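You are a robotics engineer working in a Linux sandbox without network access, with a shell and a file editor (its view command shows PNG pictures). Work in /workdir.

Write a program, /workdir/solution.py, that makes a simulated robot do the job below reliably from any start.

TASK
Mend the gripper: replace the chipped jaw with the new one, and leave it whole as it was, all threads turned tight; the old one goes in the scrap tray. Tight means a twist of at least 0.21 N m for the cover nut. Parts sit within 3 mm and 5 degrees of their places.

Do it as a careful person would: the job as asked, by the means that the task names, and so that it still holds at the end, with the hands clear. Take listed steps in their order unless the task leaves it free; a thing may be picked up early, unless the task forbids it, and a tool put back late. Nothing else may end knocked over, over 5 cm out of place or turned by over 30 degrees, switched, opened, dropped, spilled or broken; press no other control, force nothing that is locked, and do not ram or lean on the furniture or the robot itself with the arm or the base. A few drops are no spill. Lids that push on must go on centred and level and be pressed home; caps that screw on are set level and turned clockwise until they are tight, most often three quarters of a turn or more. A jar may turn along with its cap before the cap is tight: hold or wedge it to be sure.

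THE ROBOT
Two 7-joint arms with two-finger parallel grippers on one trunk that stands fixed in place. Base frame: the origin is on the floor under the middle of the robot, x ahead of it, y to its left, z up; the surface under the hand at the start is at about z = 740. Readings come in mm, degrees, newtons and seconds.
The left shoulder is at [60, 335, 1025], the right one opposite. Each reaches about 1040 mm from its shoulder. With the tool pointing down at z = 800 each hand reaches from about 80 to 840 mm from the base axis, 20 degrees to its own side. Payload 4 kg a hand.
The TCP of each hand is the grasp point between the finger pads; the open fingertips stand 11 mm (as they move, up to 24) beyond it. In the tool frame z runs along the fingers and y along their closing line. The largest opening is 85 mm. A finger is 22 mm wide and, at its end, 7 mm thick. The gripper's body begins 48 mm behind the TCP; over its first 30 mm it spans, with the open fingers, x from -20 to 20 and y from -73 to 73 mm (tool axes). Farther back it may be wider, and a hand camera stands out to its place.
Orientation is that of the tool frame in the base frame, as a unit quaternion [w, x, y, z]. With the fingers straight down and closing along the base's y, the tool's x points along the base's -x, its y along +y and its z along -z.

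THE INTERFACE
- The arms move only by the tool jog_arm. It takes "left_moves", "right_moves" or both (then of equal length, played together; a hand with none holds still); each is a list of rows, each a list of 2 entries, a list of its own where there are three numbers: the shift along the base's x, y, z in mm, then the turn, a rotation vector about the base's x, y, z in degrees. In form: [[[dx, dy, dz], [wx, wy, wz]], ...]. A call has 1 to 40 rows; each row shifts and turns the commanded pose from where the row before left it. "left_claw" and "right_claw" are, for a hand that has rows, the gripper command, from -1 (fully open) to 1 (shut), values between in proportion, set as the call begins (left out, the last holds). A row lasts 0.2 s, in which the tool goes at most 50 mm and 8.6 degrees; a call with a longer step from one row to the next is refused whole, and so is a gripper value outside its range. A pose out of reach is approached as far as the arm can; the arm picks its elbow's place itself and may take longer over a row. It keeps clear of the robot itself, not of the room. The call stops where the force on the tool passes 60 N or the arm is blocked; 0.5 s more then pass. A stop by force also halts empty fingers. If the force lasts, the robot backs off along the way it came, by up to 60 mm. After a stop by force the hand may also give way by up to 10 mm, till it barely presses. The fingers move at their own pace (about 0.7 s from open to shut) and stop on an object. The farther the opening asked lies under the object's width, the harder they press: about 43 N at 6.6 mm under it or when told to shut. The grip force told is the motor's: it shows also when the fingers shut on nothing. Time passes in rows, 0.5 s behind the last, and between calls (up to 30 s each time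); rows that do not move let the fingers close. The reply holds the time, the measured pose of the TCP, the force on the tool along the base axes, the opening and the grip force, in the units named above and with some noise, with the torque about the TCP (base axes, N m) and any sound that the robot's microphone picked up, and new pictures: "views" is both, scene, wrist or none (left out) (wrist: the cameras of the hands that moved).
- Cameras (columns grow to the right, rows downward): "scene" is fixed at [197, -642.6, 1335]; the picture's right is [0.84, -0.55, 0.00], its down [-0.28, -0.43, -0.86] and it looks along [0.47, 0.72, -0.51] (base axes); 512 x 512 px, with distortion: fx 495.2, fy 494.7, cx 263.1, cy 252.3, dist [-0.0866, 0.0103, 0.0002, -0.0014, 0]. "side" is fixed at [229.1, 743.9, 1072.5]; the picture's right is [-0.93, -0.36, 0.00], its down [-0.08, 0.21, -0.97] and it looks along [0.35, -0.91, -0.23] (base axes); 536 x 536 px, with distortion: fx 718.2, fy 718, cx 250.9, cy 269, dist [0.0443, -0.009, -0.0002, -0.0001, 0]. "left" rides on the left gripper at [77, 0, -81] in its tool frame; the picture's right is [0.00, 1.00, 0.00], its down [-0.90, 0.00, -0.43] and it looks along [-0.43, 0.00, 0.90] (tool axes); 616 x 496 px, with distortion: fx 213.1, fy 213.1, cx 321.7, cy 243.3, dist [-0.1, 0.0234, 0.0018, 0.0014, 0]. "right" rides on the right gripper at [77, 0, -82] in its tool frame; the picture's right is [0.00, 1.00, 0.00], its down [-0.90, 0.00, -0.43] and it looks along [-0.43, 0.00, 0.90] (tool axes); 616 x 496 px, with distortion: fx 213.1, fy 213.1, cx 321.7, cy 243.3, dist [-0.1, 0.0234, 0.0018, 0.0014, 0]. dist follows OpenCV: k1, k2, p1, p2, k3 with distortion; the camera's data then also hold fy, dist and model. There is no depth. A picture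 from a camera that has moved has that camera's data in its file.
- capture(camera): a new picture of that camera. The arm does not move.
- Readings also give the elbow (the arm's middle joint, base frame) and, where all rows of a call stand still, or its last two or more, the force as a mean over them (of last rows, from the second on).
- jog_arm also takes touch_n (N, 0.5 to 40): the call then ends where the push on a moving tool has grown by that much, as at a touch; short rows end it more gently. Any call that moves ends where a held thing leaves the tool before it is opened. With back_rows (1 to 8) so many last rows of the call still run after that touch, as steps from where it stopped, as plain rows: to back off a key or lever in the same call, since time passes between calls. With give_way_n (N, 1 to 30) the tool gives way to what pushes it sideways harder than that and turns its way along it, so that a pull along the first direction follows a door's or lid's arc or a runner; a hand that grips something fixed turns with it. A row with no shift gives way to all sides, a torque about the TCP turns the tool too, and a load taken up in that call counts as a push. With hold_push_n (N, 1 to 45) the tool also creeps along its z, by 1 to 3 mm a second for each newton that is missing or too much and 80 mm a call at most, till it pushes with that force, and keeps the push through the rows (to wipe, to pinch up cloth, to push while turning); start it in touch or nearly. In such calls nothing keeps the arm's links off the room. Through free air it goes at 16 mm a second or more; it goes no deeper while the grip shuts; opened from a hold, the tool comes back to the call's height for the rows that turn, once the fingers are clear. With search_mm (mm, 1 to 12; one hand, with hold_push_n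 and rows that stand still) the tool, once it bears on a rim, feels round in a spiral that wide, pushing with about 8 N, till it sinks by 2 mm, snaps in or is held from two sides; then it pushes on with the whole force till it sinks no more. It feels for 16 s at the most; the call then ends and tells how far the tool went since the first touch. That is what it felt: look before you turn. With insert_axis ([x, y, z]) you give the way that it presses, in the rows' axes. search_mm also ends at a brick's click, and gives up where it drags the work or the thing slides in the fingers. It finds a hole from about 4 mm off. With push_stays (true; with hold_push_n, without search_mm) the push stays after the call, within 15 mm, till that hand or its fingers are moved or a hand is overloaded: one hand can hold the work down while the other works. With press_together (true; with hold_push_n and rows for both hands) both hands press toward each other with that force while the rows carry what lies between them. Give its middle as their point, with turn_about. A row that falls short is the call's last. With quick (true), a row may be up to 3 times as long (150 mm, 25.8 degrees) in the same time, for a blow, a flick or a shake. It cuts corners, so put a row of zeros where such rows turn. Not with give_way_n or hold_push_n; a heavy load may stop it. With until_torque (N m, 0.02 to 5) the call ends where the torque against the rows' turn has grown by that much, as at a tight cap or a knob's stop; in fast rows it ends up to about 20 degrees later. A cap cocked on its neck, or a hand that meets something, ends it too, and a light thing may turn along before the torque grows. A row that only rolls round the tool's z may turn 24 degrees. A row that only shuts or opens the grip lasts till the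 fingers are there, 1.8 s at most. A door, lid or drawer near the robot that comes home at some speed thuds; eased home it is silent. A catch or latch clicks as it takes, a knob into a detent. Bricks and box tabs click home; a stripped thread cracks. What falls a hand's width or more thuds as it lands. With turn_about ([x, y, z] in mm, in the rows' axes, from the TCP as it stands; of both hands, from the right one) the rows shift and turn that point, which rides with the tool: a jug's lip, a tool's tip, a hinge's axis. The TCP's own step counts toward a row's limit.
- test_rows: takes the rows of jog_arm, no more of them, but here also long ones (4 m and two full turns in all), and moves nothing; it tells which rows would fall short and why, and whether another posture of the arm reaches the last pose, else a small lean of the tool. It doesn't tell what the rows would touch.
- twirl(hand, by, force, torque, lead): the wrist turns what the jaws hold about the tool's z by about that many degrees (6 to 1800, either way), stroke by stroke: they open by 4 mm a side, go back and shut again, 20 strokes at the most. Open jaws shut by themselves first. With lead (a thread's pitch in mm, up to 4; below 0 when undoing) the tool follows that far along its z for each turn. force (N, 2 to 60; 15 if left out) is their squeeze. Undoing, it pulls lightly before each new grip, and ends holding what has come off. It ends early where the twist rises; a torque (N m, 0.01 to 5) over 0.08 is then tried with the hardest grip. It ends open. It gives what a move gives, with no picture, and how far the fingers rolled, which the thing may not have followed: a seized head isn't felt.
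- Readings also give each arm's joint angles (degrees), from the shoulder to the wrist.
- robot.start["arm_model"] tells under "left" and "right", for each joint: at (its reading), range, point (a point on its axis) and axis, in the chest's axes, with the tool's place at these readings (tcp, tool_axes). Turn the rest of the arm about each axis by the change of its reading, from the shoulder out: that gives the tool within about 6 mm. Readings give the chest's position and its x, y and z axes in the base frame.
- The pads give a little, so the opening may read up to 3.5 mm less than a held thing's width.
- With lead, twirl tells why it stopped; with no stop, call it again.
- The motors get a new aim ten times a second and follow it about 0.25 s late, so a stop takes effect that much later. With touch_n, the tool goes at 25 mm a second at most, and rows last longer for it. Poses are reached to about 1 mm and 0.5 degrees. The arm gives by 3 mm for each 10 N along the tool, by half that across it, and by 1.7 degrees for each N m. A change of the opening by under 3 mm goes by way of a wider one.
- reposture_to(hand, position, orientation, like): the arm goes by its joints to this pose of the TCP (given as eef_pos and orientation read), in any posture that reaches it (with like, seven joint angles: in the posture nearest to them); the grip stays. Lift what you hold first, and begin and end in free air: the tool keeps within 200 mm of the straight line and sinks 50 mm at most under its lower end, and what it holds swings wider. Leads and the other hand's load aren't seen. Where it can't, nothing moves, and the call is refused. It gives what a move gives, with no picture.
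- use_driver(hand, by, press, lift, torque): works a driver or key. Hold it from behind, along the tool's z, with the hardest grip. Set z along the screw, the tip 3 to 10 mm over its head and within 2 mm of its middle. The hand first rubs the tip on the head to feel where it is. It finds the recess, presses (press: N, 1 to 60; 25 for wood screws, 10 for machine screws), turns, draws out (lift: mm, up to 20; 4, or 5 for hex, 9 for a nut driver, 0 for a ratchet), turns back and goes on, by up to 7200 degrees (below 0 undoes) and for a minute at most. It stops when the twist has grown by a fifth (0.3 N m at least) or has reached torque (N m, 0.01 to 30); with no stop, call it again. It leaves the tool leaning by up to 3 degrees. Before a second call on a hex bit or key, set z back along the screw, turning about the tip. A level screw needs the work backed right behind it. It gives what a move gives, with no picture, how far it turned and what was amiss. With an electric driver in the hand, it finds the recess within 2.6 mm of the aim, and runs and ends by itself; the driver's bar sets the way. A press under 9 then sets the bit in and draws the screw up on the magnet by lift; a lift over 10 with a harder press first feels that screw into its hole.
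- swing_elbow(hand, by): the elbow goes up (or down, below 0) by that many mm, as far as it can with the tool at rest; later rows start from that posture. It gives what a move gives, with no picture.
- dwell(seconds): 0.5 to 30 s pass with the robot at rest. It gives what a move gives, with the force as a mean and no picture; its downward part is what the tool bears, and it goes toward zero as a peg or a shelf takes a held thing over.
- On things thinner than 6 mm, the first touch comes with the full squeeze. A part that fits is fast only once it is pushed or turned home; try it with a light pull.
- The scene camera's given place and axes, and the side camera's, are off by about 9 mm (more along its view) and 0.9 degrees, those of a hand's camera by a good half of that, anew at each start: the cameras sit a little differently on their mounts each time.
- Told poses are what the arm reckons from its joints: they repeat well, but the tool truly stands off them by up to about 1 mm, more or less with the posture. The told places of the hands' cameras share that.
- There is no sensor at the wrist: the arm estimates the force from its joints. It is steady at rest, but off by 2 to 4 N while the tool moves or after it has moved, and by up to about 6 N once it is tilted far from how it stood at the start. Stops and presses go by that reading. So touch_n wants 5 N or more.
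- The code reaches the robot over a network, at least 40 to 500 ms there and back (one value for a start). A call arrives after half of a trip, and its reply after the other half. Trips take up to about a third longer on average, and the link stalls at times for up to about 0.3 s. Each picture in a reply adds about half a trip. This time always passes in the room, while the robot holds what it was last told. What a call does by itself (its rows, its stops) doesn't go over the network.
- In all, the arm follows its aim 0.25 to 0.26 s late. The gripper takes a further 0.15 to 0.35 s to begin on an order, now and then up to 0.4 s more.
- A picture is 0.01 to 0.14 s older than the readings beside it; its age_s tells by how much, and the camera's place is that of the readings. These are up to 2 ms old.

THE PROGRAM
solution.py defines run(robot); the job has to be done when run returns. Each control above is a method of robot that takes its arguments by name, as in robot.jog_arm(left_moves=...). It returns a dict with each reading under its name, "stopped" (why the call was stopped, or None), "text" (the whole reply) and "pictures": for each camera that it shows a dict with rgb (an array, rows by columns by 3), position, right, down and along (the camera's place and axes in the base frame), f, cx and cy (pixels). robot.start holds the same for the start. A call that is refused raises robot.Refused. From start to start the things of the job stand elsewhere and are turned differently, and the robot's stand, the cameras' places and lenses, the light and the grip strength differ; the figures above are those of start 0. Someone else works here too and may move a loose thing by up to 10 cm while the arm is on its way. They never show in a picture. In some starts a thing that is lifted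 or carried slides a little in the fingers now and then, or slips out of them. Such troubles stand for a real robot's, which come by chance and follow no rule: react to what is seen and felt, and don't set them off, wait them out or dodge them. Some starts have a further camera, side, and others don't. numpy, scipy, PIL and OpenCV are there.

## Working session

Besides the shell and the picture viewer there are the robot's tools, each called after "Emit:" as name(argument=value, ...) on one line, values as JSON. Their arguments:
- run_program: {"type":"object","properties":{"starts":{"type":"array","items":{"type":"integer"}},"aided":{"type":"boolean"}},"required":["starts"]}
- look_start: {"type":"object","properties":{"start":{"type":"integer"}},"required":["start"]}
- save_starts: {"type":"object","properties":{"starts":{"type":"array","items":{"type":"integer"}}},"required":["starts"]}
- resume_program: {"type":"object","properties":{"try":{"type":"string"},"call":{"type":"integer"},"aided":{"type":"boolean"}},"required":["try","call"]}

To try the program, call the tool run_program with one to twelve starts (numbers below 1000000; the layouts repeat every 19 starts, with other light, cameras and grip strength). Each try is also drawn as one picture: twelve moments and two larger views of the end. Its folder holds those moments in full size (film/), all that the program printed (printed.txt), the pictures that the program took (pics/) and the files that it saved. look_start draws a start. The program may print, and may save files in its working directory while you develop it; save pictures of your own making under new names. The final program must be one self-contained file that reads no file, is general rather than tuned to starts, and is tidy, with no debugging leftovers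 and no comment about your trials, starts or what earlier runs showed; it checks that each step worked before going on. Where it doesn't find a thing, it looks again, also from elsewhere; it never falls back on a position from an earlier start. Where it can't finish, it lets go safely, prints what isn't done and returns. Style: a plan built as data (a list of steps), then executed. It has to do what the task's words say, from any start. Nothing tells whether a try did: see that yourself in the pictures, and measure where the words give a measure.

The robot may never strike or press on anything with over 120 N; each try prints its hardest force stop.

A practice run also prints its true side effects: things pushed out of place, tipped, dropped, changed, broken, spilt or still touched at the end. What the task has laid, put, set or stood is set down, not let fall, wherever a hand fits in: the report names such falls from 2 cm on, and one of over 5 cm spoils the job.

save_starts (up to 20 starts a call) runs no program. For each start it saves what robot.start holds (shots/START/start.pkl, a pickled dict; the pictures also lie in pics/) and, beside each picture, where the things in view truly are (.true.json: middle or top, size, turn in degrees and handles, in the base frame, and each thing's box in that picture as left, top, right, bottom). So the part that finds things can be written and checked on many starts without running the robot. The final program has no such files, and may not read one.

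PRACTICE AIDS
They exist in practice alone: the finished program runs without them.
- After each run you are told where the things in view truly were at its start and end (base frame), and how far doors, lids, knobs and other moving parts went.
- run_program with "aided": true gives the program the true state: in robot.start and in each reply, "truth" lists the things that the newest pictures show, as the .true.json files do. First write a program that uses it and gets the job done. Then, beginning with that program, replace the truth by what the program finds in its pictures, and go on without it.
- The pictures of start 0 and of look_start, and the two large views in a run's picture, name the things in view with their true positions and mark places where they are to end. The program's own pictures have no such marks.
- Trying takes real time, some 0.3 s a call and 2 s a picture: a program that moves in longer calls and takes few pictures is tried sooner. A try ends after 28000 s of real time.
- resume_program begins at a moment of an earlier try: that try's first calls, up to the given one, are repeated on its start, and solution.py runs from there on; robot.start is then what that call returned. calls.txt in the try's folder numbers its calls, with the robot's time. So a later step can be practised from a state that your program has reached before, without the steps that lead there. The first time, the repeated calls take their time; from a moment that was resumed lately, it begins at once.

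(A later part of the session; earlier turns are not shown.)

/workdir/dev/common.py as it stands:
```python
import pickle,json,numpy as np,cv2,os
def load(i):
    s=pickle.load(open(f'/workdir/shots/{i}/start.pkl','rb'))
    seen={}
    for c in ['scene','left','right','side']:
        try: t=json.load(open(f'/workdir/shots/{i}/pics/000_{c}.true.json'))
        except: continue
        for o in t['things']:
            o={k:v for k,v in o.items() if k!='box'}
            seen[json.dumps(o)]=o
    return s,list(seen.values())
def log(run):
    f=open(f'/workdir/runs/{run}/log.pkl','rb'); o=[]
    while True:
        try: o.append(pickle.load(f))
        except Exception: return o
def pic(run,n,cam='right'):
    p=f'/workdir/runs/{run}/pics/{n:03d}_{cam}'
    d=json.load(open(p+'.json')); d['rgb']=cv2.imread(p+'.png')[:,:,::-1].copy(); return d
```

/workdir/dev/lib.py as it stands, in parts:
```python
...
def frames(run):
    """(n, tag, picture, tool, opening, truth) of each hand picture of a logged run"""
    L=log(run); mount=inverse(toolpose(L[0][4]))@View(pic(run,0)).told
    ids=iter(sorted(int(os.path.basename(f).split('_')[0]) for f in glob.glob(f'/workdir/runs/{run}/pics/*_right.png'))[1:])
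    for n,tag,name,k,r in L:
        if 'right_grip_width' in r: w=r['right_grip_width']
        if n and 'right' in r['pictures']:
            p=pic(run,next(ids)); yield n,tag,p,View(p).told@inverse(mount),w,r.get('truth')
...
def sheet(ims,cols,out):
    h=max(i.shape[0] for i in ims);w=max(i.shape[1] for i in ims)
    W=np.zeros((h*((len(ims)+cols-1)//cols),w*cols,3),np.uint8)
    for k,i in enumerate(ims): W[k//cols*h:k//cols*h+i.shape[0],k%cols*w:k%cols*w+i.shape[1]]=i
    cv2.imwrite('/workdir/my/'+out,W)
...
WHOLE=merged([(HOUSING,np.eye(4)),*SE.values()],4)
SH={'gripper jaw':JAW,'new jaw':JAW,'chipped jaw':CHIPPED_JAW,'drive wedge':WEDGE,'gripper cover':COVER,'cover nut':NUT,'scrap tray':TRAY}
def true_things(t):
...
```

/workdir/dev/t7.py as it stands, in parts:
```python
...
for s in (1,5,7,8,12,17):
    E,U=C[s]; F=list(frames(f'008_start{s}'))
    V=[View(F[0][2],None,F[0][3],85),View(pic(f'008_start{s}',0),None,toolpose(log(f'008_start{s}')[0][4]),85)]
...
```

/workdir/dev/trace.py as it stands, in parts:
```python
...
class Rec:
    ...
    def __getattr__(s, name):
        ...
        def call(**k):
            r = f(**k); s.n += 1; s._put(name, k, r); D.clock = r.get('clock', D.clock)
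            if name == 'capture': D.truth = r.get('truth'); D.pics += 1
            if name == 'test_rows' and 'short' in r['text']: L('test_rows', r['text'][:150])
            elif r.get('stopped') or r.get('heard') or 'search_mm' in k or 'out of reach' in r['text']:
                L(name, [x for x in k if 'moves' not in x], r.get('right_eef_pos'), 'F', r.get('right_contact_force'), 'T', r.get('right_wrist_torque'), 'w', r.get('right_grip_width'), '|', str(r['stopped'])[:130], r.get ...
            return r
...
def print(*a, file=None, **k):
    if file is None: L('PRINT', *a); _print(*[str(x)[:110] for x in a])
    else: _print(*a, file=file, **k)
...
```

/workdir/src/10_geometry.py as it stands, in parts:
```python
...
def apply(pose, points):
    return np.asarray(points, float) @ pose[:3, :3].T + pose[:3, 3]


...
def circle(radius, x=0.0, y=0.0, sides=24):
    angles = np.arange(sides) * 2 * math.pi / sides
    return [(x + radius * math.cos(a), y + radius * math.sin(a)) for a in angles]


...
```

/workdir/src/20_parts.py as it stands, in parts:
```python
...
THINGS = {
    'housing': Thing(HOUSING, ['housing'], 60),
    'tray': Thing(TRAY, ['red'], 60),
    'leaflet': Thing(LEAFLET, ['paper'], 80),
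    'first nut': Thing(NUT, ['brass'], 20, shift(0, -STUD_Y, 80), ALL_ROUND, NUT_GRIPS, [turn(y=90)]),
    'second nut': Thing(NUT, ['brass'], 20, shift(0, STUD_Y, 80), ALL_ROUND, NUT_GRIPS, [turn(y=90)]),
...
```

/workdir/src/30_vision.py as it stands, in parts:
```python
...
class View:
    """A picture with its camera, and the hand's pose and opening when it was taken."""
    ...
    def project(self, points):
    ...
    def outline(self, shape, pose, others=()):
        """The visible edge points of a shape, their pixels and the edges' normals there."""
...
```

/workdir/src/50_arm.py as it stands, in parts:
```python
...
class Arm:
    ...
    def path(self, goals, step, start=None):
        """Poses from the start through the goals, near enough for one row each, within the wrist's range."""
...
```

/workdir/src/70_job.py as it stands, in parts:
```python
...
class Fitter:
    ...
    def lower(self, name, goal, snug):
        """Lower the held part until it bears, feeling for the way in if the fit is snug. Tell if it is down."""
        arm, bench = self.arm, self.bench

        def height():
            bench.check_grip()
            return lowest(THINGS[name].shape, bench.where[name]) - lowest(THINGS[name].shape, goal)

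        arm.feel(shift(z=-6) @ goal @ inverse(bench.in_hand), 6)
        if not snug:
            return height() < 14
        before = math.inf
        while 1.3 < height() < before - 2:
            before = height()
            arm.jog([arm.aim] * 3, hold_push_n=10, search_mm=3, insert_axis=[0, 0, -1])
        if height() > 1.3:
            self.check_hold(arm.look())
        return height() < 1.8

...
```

```bash
cd /workdir/dev; python - <<'E'
from common import *
for s in (1,5,7,8,12,17):
    o=[]
    for n,tag,name,k,r in log(f'008_start{s}'):
        if tag.startswith(('wedge','cover')):
            w=[x for x in r['truth'] if x['name']=='drive wedge']
            o.append(f"{tag.replace('wedge','w').replace('cover','c')}:{w[0]['tilt'] if w else '-'}")
        if 'search_mm' in k: o.append('SEARCH')
    print(s,*o)
L=log('010_start1')
print([(n,[(x['centre'],x['tilt']) for x in r['truth'] if x['name']=='drive wedge']) for n,tag,name,k,r in L if name=='capture' and (366<n<400 or 542<n<560 or 671<n<700)])
for n,tag,name,k,r in L[428:434]: print(n,name,len(k.get('right_moves',[])),r['text'][:0],r.get('right_eef_pos'),r.get('right_contact_force'),r.get('heard'),[(x['centre'],x['yaw'],x['tilt']) for x in r.get('truth') or [] if x['name']=='drive wedge'])
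E
cat >> lib.py <<'E'
def notes(run):
    f=open(f'/workdir/runs/{run}/notes.pkl','rb'); o=[]
    while True:
        try: o.append(pickle.load(f))
        except Exception: return o
@functools.cache
def pic_ids(run): return sorted(int(os.path.basename(f).split('_')[0]) for f in glob.glob(f'/workdir/runs/{run}/pics/*_right.png'))
def nviews(run,n): return [View(pic(run,pic_ids(run)[m['pic']]),n['mount'],m['tool'],m['opening']) for m in n['views']]
def nothers(n): return [(THINGS[k].shape,p) for k,p in n['where'].items() if k!=n['name']]
def zoom(v,shape,pose,others,half=45,scale=4,text='',lines=True):
    c=v.project(apply(pose,shape.middle)); M=np.array([[scale,0,(half-c[0])*scale],[0,scale,(half-c[1])*scale]])
    im=cv2.warpAffine(v.rgb[:,:,::-1].clip(0,255).astype(np.uint8),M,(2*half*scale,)*2,flags=cv2.INTER_CUBIC)
    if lines:
        for p in v.outline(shape,pose,others)[1]@M[:,:2].T+M[:,2]: cv2.circle(im,(int(round(p[0])),int(round(p[1]))),1,(255,0,255),-1)
    cv2.putText(im,text,(4,14),0,.5,(0,255,255),1); return im
def show(run,ns,out='a.png',cols=5,**k):
    sheet([zoom(v,THINGS[n['name']].shape,n['pose'],nothers(n),text=f"{n['n']} {n['kind']} {n['name']}",**k) for n in notes(run) if n['n'] in ns and n['kind']!='realign' for v in nviews(run,n)],cols,out)
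E
python -c "
from lib import *
show('010_start1',[390,397,596,554,663,667,677,457],half=36,scale=5)"
```

```text
1 c_pre:0 c_held:0 c_over:0 c_put:0 w_pre:0 w_held:0 w_over:0 w_put:0 w_pre2:0 w_held:0 w_over:0 SEARCH w_put:0 c_pre2:0 c_held:0 c_over:0 c_put:0
5 c_pre:0 c_held:0 c_over:- c_put:- w_pre:0 w_held:1 w_over:0 w_put:0 w_pre2:0 w_held:0 w_over:0 w_put:0 c_pre2:0 c_held:0 c_over:0 c_put:0
7 c_pre:0 c_held:0 c_over:- c_put:0 w_pre:0 w_held:0 w_over:0 w_put:0 w_pre2:0 w_held:0 w_over:0 w_put:0 c_pre2:0 c_held:0 c_over:0 c_put:0
8 c_pre:0 c_held:0 c_over:- c_put:- w_pre:0 w_held:1 w_over:1 w_put:0 w_pre2:0 w_held:0 w_over:0 w_put:0 c_pre2:- c_held:0 c_over:0 c_put:0
12 c_pre:0 c_held:0 c_over:- c_put:- w_pre:0 w_held:0 w_over:0 w_put:0 w_pre2:0 w_held:0 w_over:0 w_put:0 c_pre2:- c_held:0 c_over:0 SEARCH c_put:0
17 c_pre:0 c_held:0 c_over:- c_put:- w_pre:0 w_held:0 w_over:0 w_put:0 w_pre2:0 w_held:0 w_over:0 w_put:0 c_pre2:0 c_held:0 c_over:0 c_put:0
[(370, []), (378, [([590.0, -100.0, 802.0], 0)]), (380, [([590.0, -100.0, 802.0], 0)]), (382, [([590.0, -100.0, 802.0], 0)]), (384, [([590.0, -100.0, 802.0], 0)]), (386, [([590.0, -100.0, 802.0], 0)]), (388, [([590.0, -100.0, 802.0], 0)]), (390, [([590.0, -100.0, 802.0], 0)]), (393, [([590.0, -100.0, 802.0], 0)]), (397, [([591.0, -100.0, 858.0], 2)]), (546, [([590.0, -100.0, 802.0], 0)]), (548, [([590.0, -100.0, 802.0], 0)]), (550, [([590.0, -100.0, 802.0], 0)]), (552, [([590.0, -100.0, 802.0], 0)]), (554, [([590.0, -100.0, 802.0], 0)]), (557, [([590.0, -100.0, 802.0], 0)]), (675, [([590.0, -100.0, 802.0], 0)]), (677, [([590.0, -100.0, 802.0], 0)]), (679, [([590.0, -100.0, 802.0], 0)]), (681, [([590.0, -100.0, 802.0], 0)]), (684, []), (688, []), (692, [([590.0, -100.0, 802.0], 0)]), (698, [([590.0, -100.0, 802.0], 0)])]
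428 jog_arm 26  [451.3, 40.8, 909.3] [2.9, -0.3, -0.7] None [([451.0, 38.0, 752.0], -178.0, 90)]
429 capture 0  None None None [([451.0, 38.0, 752.0], -178.0, 90)]
430 test_rows 34  None None None [([451.0, 38.0, 752.0], -178.0, 90)]
431 jog_arm 13  [454.0, -20.1, 801.9] [4.1, -2.0, -0.2] None [([442.0, 92.0, 752.0], 180.0, 90)]
432 capture 0  None None None [([442.0, 92.0, 752.0], 180.0, 90)]
433 jog_arm 4  [456.1, -44.1, 836.7] [1.4, -0.6, -1.3] None [([442.0, 92.0, 752.0], 180.0, 90)]
```

```bash
cd /workdir && ls && wc -l src/*.py
```

```text
dev
my
pics
runs
shots
solution.py
src
start0
  225 src/10_geometry.py
  114 src/20_parts.py
  217 src/30_vision.py
  162 src/40_search.py
  133 src/50_arm.py
  201 src/60_bench.py
  307 src/70_job.py
 1359 total
```

```bash
cd /workdir && cat src/10_geometry.py src/20_parts.py
```

```text
"""Mend the wedge gripper: open it, swap the chipped jaw, close it and tighten its nuts.

Lengths are mm, angles degrees, and poses 4 x 4 matrices in the robot's base frame.
The parts are found by fitting their shapes to the edges in the hand camera's pictures.
"""
import functools
import itertools
import math
from collections import namedtuple

import cv2
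import numpy as np
from scipy.optimize import least_squares
from scipy.spatial import ConvexHull
from scipy.spatial.transform import Rotation

UP = np.array([0.0, 0.0, 1.0])
ZERO = np.zeros(3)
RANDOM = np.random.default_rng(0)


class Setback(Exception):
    """A step did not work this time; it may be tried again."""


# ---------------------------------------------------------------- poses

def shift(x=0.0, y=0.0, z=0.0):
    pose = np.eye(4)
    pose[:3, 3] = x, y, z
    return pose


def turn(x=0.0, y=0.0, z=0.0):
    pose = np.eye(4)
    pose[:3, :3] = cv2.Rodrigues(np.radians([x, y, z]))[0]
    return pose


def inverse(pose):
    return np.linalg.inv(pose)


def apply(pose, points):
    return np.asarray(points, float) @ pose[:3, :3].T + pose[:3, 3]


def placed(pose, position):
    pose = pose.copy()
    pose[:3, 3] = position
    return pose


def at_height(pose, z):
    return placed(pose, (pose[0, 3], pose[1, 3], z))


def turn_between(start, end):
    return Rotation.from_matrix(end[:3, :3] @ start[:3, :3].T).as_rotvec(degrees=True)


def gap(a, b):
    """Distance and angle between two poses."""
    return np.linalg.norm(a[:3, 3] - b[:3, 3]), np.linalg.norm(turn_between(a, b))


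def heading(pose):
    return math.degrees(math.atan2(pose[1, 0], pose[0, 0]))


def wrapped(angle):
    return (angle + 180) % 360 - 180


def lean(axis):
    """Angle between a direction and straight up."""
    return math.degrees(math.acos(np.clip(axis[2], -1, 1)))


def normalised(vectors):
    return vectors / np.maximum(np.linalg.norm(vectors, axis=-1, keepdims=True), 1e-9)


def swing(start, end):
    """The rotation vector of the shortest turn from one direction to another."""
    return normalised(np.cross(start, end)) * math.degrees(math.acos(np.clip(start @ end, -1, 1)))


def about(pivot, rotation):
    return shift(*pivot) @ rotation @ shift(*-pivot)


DOWN = turn(y=180)


# ---------------------------------------------------------------- shapes

def circle(radius, x=0.0, y=0.0, sides=24):
    angles = np.arange(sides) * 2 * math.pi / sides
    return [(x + radius * math.cos(a), y + radius * math.sin(a)) for a in angles]


def rectangle(x0, x1, y0, y1):
    return [(x0, y0), (x1, y0), (x1, y1), (x0, y1)]


def octagon(x, y, x_flat, y_flat):
    half = [(x, -x_flat), (x, x_flat), (y_flat, y), (-y_flat, y)]
    return half + [(-a, -b) for a, b in half]


def upright(outline, z0, z1):
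    return [(x, y, z) for x, y in outline for z in (z0, z1)]


def across(profile, half_width):
    return [(x, y, z) for x, z in profile for y in (-half_width, half_width)]


def along_line(a, b, spacing):
    count = max(1, round(np.linalg.norm(b - a) / spacing))
    return a + np.outer((np.arange(count) + 0.5) / count, b - a)


def level(outline, z):
    return np.array([(x, y, z) for x, y in outline], float)


class Solid:
    """The convex hull of some corners, in one paint."""

    def __init__(self, corners, paint):
        self.corners = np.array(corners, float)
        self.paint = paint
        self.hull = ConvexHull(self.corners)
        self.planes = np.unique(self.hull.equations.round(5) + 0.0, axis=0)

    def distance(self, points):
        """A lower bound of the points' distance from the solid, negative inside."""
        return (points @ self.planes[:, :3].T + self.planes[:, 3]).max(-1)

    def cast(self, eye, rays, shrink=0.0):
        """At which multiple of each ray it is met (else infinity), and that face's normal."""
        rate = rays @ self.planes[:, :3].T + 1e-9
        crossing = -(self.planes[:, :3] @ eye + self.planes[:, 3] + shrink) / rate
        entries = np.where(rate < 0, crossing, -np.inf)
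        enter, leave = entries.max(-1), np.where(rate > 0, crossing, np.inf).min(-1)
        met = (enter > 0) & (enter < leave)
        return np.where(met, enter, np.inf), self.planes[entries.argmax(-1), :3]

    def patches(self, area):
        """Points strewn over the faces, one for so much area, and the normals there."""
        triangles = self.corners[self.hull.simplices]
        sides = triangles[:, 1:] - triangles[:, :1]
        areas = np.cumsum(np.linalg.norm(np.cross(sides[:, 0], sides[:, 1]), axis=1) / 2)
        index = np.searchsorted(areas, np.arange(area / 2, areas[-1], area))
        shares = np.outer(np.arange(len(index)), (0.7549, 0.5698)) % 1
        shares = np.where(shares.sum(1, keepdims=True) > 1, 1 - shares, shares)
        return triangles[index, 0] + np.einsum('nk,nkj->nj', shares, sides[index]), self.hull.equations[index, :3]

    def edges(self):
        """Each edge's ends and the normals of its two faces."""
        normals = self.hull.equations[:, :3]
        for i, neighbours in enumerate(self.hull.neighbors):
            for k, j in enumerate(neighbours):
                if j > i and normals[i] @ normals[j] < 0.9999:
                    a, b = self.corners[np.delete(self.hull.simplices[i], k)]
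                    yield a, b, normals[i], normals[j]


class Shape:
    """Solids, and the rims of holes in their upper faces, with points along all edges."""

    def __init__(self, solids, rims=(), spacing=2.5):
        self.solids, self.rims, self.spacing = solids, rims, spacing
        self.corners = np.vstack([s.corners for s in solids])
        self.middle = (self.corners.min(0) + self.corners.max(0)) / 2
        self.radius = np.linalg.norm(self.corners - self.middle, axis=1).max()
        lines = [edge for solid in solids for edge in solid.edges()]
        lines += [(a, b, UP, ZERO) for rim in rims for a, b in zip(rim, np.roll(rim, 1, 0))]
        rows = np.array([(point, normalised(b - a), m, n)
                         for a, b, m, n in lines for point in along_line(a, b, spacing)])
        self.points, self.tangents, self.normals = rows[:, 0], rows[:, 1], rows[:, 2:]
        self.sharp = (rows[:, 2] * rows[:, 3]).sum(1) < 0.7

    def distance(self, points):
        return np.min([solid.distance(points) for solid in self.solids], 0)

    def hides(self, points, eye):
        return np.any([solid.cast(eye, points - eye, 0.3)[0] < 1 for solid in self.solids], 0)

    def visible(self, pose, eye, others=()):
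        """Indices of the edge points in view, past the other (shape, pose) pairs."""
        own_eye = apply(inverse(pose), eye)
        facing = np.einsum('nkj,nj->nk', self.normals, normalised(own_eye - self.points))
        outline = (facing[:, 0] > 0) != (facing[:, 1] > 0)
        index = np.flatnonzero(outline | (self.sharp & (facing.min(1) > 0.15)))
        index = index[~self.hides(self.points[index], own_eye)]
        for shape, where in others:
            back = inverse(where)
            index = index[~shape.hides(apply(back @ pose, self.points[index]), apply(back, eye))]
        return index


def merged(things, spacing):
    """One shape out of several (shape, pose) pairs."""
    return Shape([Solid(apply(pose, s.corners), s.paint) for shape, pose in things for s in shape.solids],
                 [apply(pose, rim) for shape, pose in things for rim in shape.rims], spacing)


def clearance(shape, pose, others):
    """About the least distance from a shape to the other (shape, pose) pairs, 50 at most."""
    least = 50.0
    for other, where in others:
        between = inverse(where) @ pose
        if np.linalg.norm(apply(between, shape.middle) - other.middle) < shape.radius + other.radius + least:
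            least = min(least, other.distance(apply(between, shape.points)).min(),
                        shape.distance(apply(inverse(between), other.points)).min())
    return least


def lowest(shape, pose):
    return apply(pose, shape.corners)[:, 2].min()


# The gripper's frame lies on the bench under its middle, with x toward the chipped jaw.
# Each part's frame lies at the middle of its underside; a jaw's pad faces its -x.
BENCH_Z = 740.0
PLATE, DECK, STUD_Y = 9.0, 72.0, 44.0
BODY_OUTLINE = octagon(73.9, 57.9, 20.3, 14.4)
HOUSING = Shape(
    [Solid(upright(octagon(95, 75, 65, 85), 0, PLATE), 'housing'),
     Solid(upright(BODY_OUTLINE, PLATE, DECK), 'housing'),
     Solid(upright(rectangle(-12, 12, -76, -57.9), 22, 31), 'fittings'),
     *(Solid(upright(circle(2.3, y=y, sides=12), DECK, 89), 'steel') for y in (-STUD_Y, STUD_Y))],
    [level(rectangle(-62.5, 62.5, -12.4, 12.4), DECK)], spacing=4)
COVER = Shape(
    [Solid(upright(BODY_OUTLINE, 0, 7.7), 'blue'), Solid(upright(circle(13.6), 7.7, 24), 'blue')],
    [level(rectangle(32, 62, -11.8, 11.8), 7.7), level(rectangle(-62, -32, -11.8, 11.8), 7.7),
     level(circle(7.5), 24), *(level(circle(3.6, y=y, sides=10), 7.7) for y in (-STUD_Y, STUD_Y))],
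    spacing=4)
NUT = Shape(
    [Solid(upright(circle(8.5), 0, 9.5), 'brass'), Solid(upright(circle(14.5, sides=36), 9.5, 20), 'brass')],
    [level(circle(3.6, sides=12), 20)])
WEDGE = Shape(
    [Solid(upright(circle(6), 0, 18), 'steel'),
     Solid(across([(-8.2, 18), (8.2, 18), (19.7, 38), (-19.7, 38)], 12), 'brass'),
     Solid(upright(circle(7), 38, 56), 'steel')])
JAW_BODY = [Solid(across([(-27, 0), (27, 0), (27, 20), (-15.2, 20)], 12), 'steel'),
            Solid(across([(4, 20), (21.9, 20), (21.9, 50.5), (15.4, 74), (4, 74)], 9.9), 'steel')]
JAW = Shape([*JAW_BODY, Solid(across(rectangle(0, 4, 42.6, 74), 9.9), 'orange')])
CHIPPED_JAW = Shape([*JAW_BODY, Solid(across(rectangle(0, 4, 42.6, 60), 9.9), 'brown'),
                     Solid(across(rectangle(6.5, 15, 73.8, 74.1), 9.5), 'red')])
TRAY = Shape(
    [Solid(upright(rectangle(-71, 71, -56, 56), 0, 4), 'red'),
     *(Solid(upright(rectangle(s * 71, s * 75, -54, 54), 0, 35), 'red') for s in (-1, 1)),
     *(Solid(upright(rectangle(-69, 69, s * 56, s * 60), 0, 35), 'red') for s in (-1, 1))], spacing=5)
LEAFLET = Shape([Solid(across([(-127, 0), (127, 0), (0, 265)], 212), 'paper')], spacing=12)


def fingertip(opening):
    """How far the fingertips stand beyond the TCP."""
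    return math.sqrt(57 ** 2 - (opening / 2 - 6) ** 2) - 32.8


@functools.cache
def finger_shape(opening):
    """The palm and the fingers, in the tool's frame."""
    tip, y = fingertip(opening), opening / 2
    pieces = [upright(rectangle(-22, 22, -38, 38), -80, -48)]
    for side in (-1, 1):
        links = [(11, y + 0.5, tip - 38), (11, y + 7, tip - 30), (14, y + 27, tip - 41),
                 (20, y + 31, tip - 52), (20, y + 1, tip - 44), (20, 66, -85), (20, 10, -85)]
        pieces += [upright(rectangle(-11, 11, side * y, side * (y + 7.5)), tip - 38, tip),
                   [(s * a, side * b, c) for a, b, c in links for s in (-1, 1)]]
    return Shape([Solid(corners, 'hand') for corners in pieces], spacing=5)


# The rest of the hand: wrist, connector, wrist sensor and camera.
WRIST = Shape([Solid(corners, 'hand') for corners in (
    upright(circle(47, sides=12), -310, -88),
    upright(rectangle(-70, 0, -22, 22), -140, -88),
    upright(rectangle(0, 90, -48, 48), -185, -140),
    apply(shift(77, 0, -81.5) @ turn(y=-25.5), upright(rectangle(-21, 21, -23, 23), -30, 0)))], spacing=10)


Grip = namedtuple('Grip', 'pose width cost')
Thing = namedtuple('Thing', 'shape marks patch seat turns grips lying', defaults=(None, (0,), (), ()))


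def grips_on(point, width, bites, headings, tilts):
    """Tool poses in a part's frame: the pads on a point, the fingertips a bite beyond it."""
    return [Grip(shift(*point) @ turn(z=way) @ turn(y=tilt) @ DOWN @ shift(z=bite - fingertip(width)),
                 width, abs(tilt) / 20 + bites[0] - bite)
            for bite in bites for way in headings for tilt in sorted({*tilts, *(-t for t in tilts)})]


def rough_grips(shape, pose):
    """Grips from above across whatever a shape offers in a pose, in its own frame."""
    grips, surface = [], np.vstack([solid.patches(8)[0] for solid in shape.solids])
    for solid, way, bite in itertools.product(shape.solids, range(0, 360, 15), (8, 2)):
        point = apply(pose, solid.corners.mean(0))
        hold = inverse(pose) @ shift(*point) @ turn(z=way) @ DOWN
        x, y, z = apply(inverse(hold), surface).T
        y = y[(abs(x) < 11) & (z < bite)]
        width = np.ptp(y)
        if width < 70:
            grips.append(Grip(hold @ shift(0, y.min() + width / 2, bite - fingertip(width)), width, width / 3 - bite))
    return grips


ALL_ROUND = range(0, 360, 30)
TILTS = (0, 8, 16, 25, 35, 45, 55, 70, 90, 110, 125, 135, 145)
ON_A_SIDE = (turn(x=90), turn(x=-90))
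NUT_GRIPS = grips_on((0, 0, 15), 29, (7, 4), ALL_ROUND, TILTS)
COVER_GRIPS = grips_on((0, 0, 17), 28, (7, 5, 3), ALL_ROUND, TILTS[:5])
WEDGE_GRIPS = grips_on((0, 0, 50), 14, (9, 6, 3), ALL_ROUND, TILTS)
JAW_GRIPS = (grips_on((12, 0, 48), 20, (13, 8, 3), (0, 180), TILTS)
             + grips_on((11, 0, 46), 22, (6, 2), (90, 270), TILTS[4:]))

# Each thing's shape, the paints that give it away and how wide a patch of them is; for a part also its
# seat in the gripper, the turns that leave it the same, the ways to hold it and how it can lie.
THINGS = {
    'housing': Thing(HOUSING, ['housing'], 60),
    'tray': Thing(TRAY, ['red'], 60),
    'leaflet': Thing(LEAFLET, ['paper'], 80),
    'first nut': Thing(NUT, ['brass'], 20, shift(0, -STUD_Y, 80), ALL_ROUND, NUT_GRIPS, [turn(y=90)]),
    'second nut': Thing(NUT, ['brass'], 20, shift(0, STUD_Y, 80), ALL_ROUND, NUT_GRIPS, [turn(y=90)]),
    'cover': Thing(COVER, ['blue'], 60, shift(z=DECK), (0, 180), COVER_GRIPS),
    'wedge': Thing(WEDGE, ['brass'], 20, shift(z=34), (0, 180), WEDGE_GRIPS, ON_A_SIDE),
    'good jaw': Thing(JAW, ['orange', 'lit steel'], 12, turn(z=180) @ shift(35, 0, 52), (0,), JAW_GRIPS, ON_A_SIDE),
    'new jaw': Thing(JAW, ['orange', 'lit steel'], 12, shift(35, 0, 52), (0,), JAW_GRIPS, ON_A_SIDE),
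    'chipped jaw': Thing(CHIPPED_JAW, ['red', 'lit steel'], 12, shift(35, 0, 52), (0,), JAW_GRIPS, ON_A_SIDE),
}
AS_FOUND = {'housing': np.eye(4),
            **{name: thing.seat for name, thing in THINGS.items() if thing.grips and name != 'new jaw'}}
GRIPPER = Thing(merged([(THINGS[name].shape, seat) for name, seat in AS_FOUND.items()], 4), ['blue'], 60)
```

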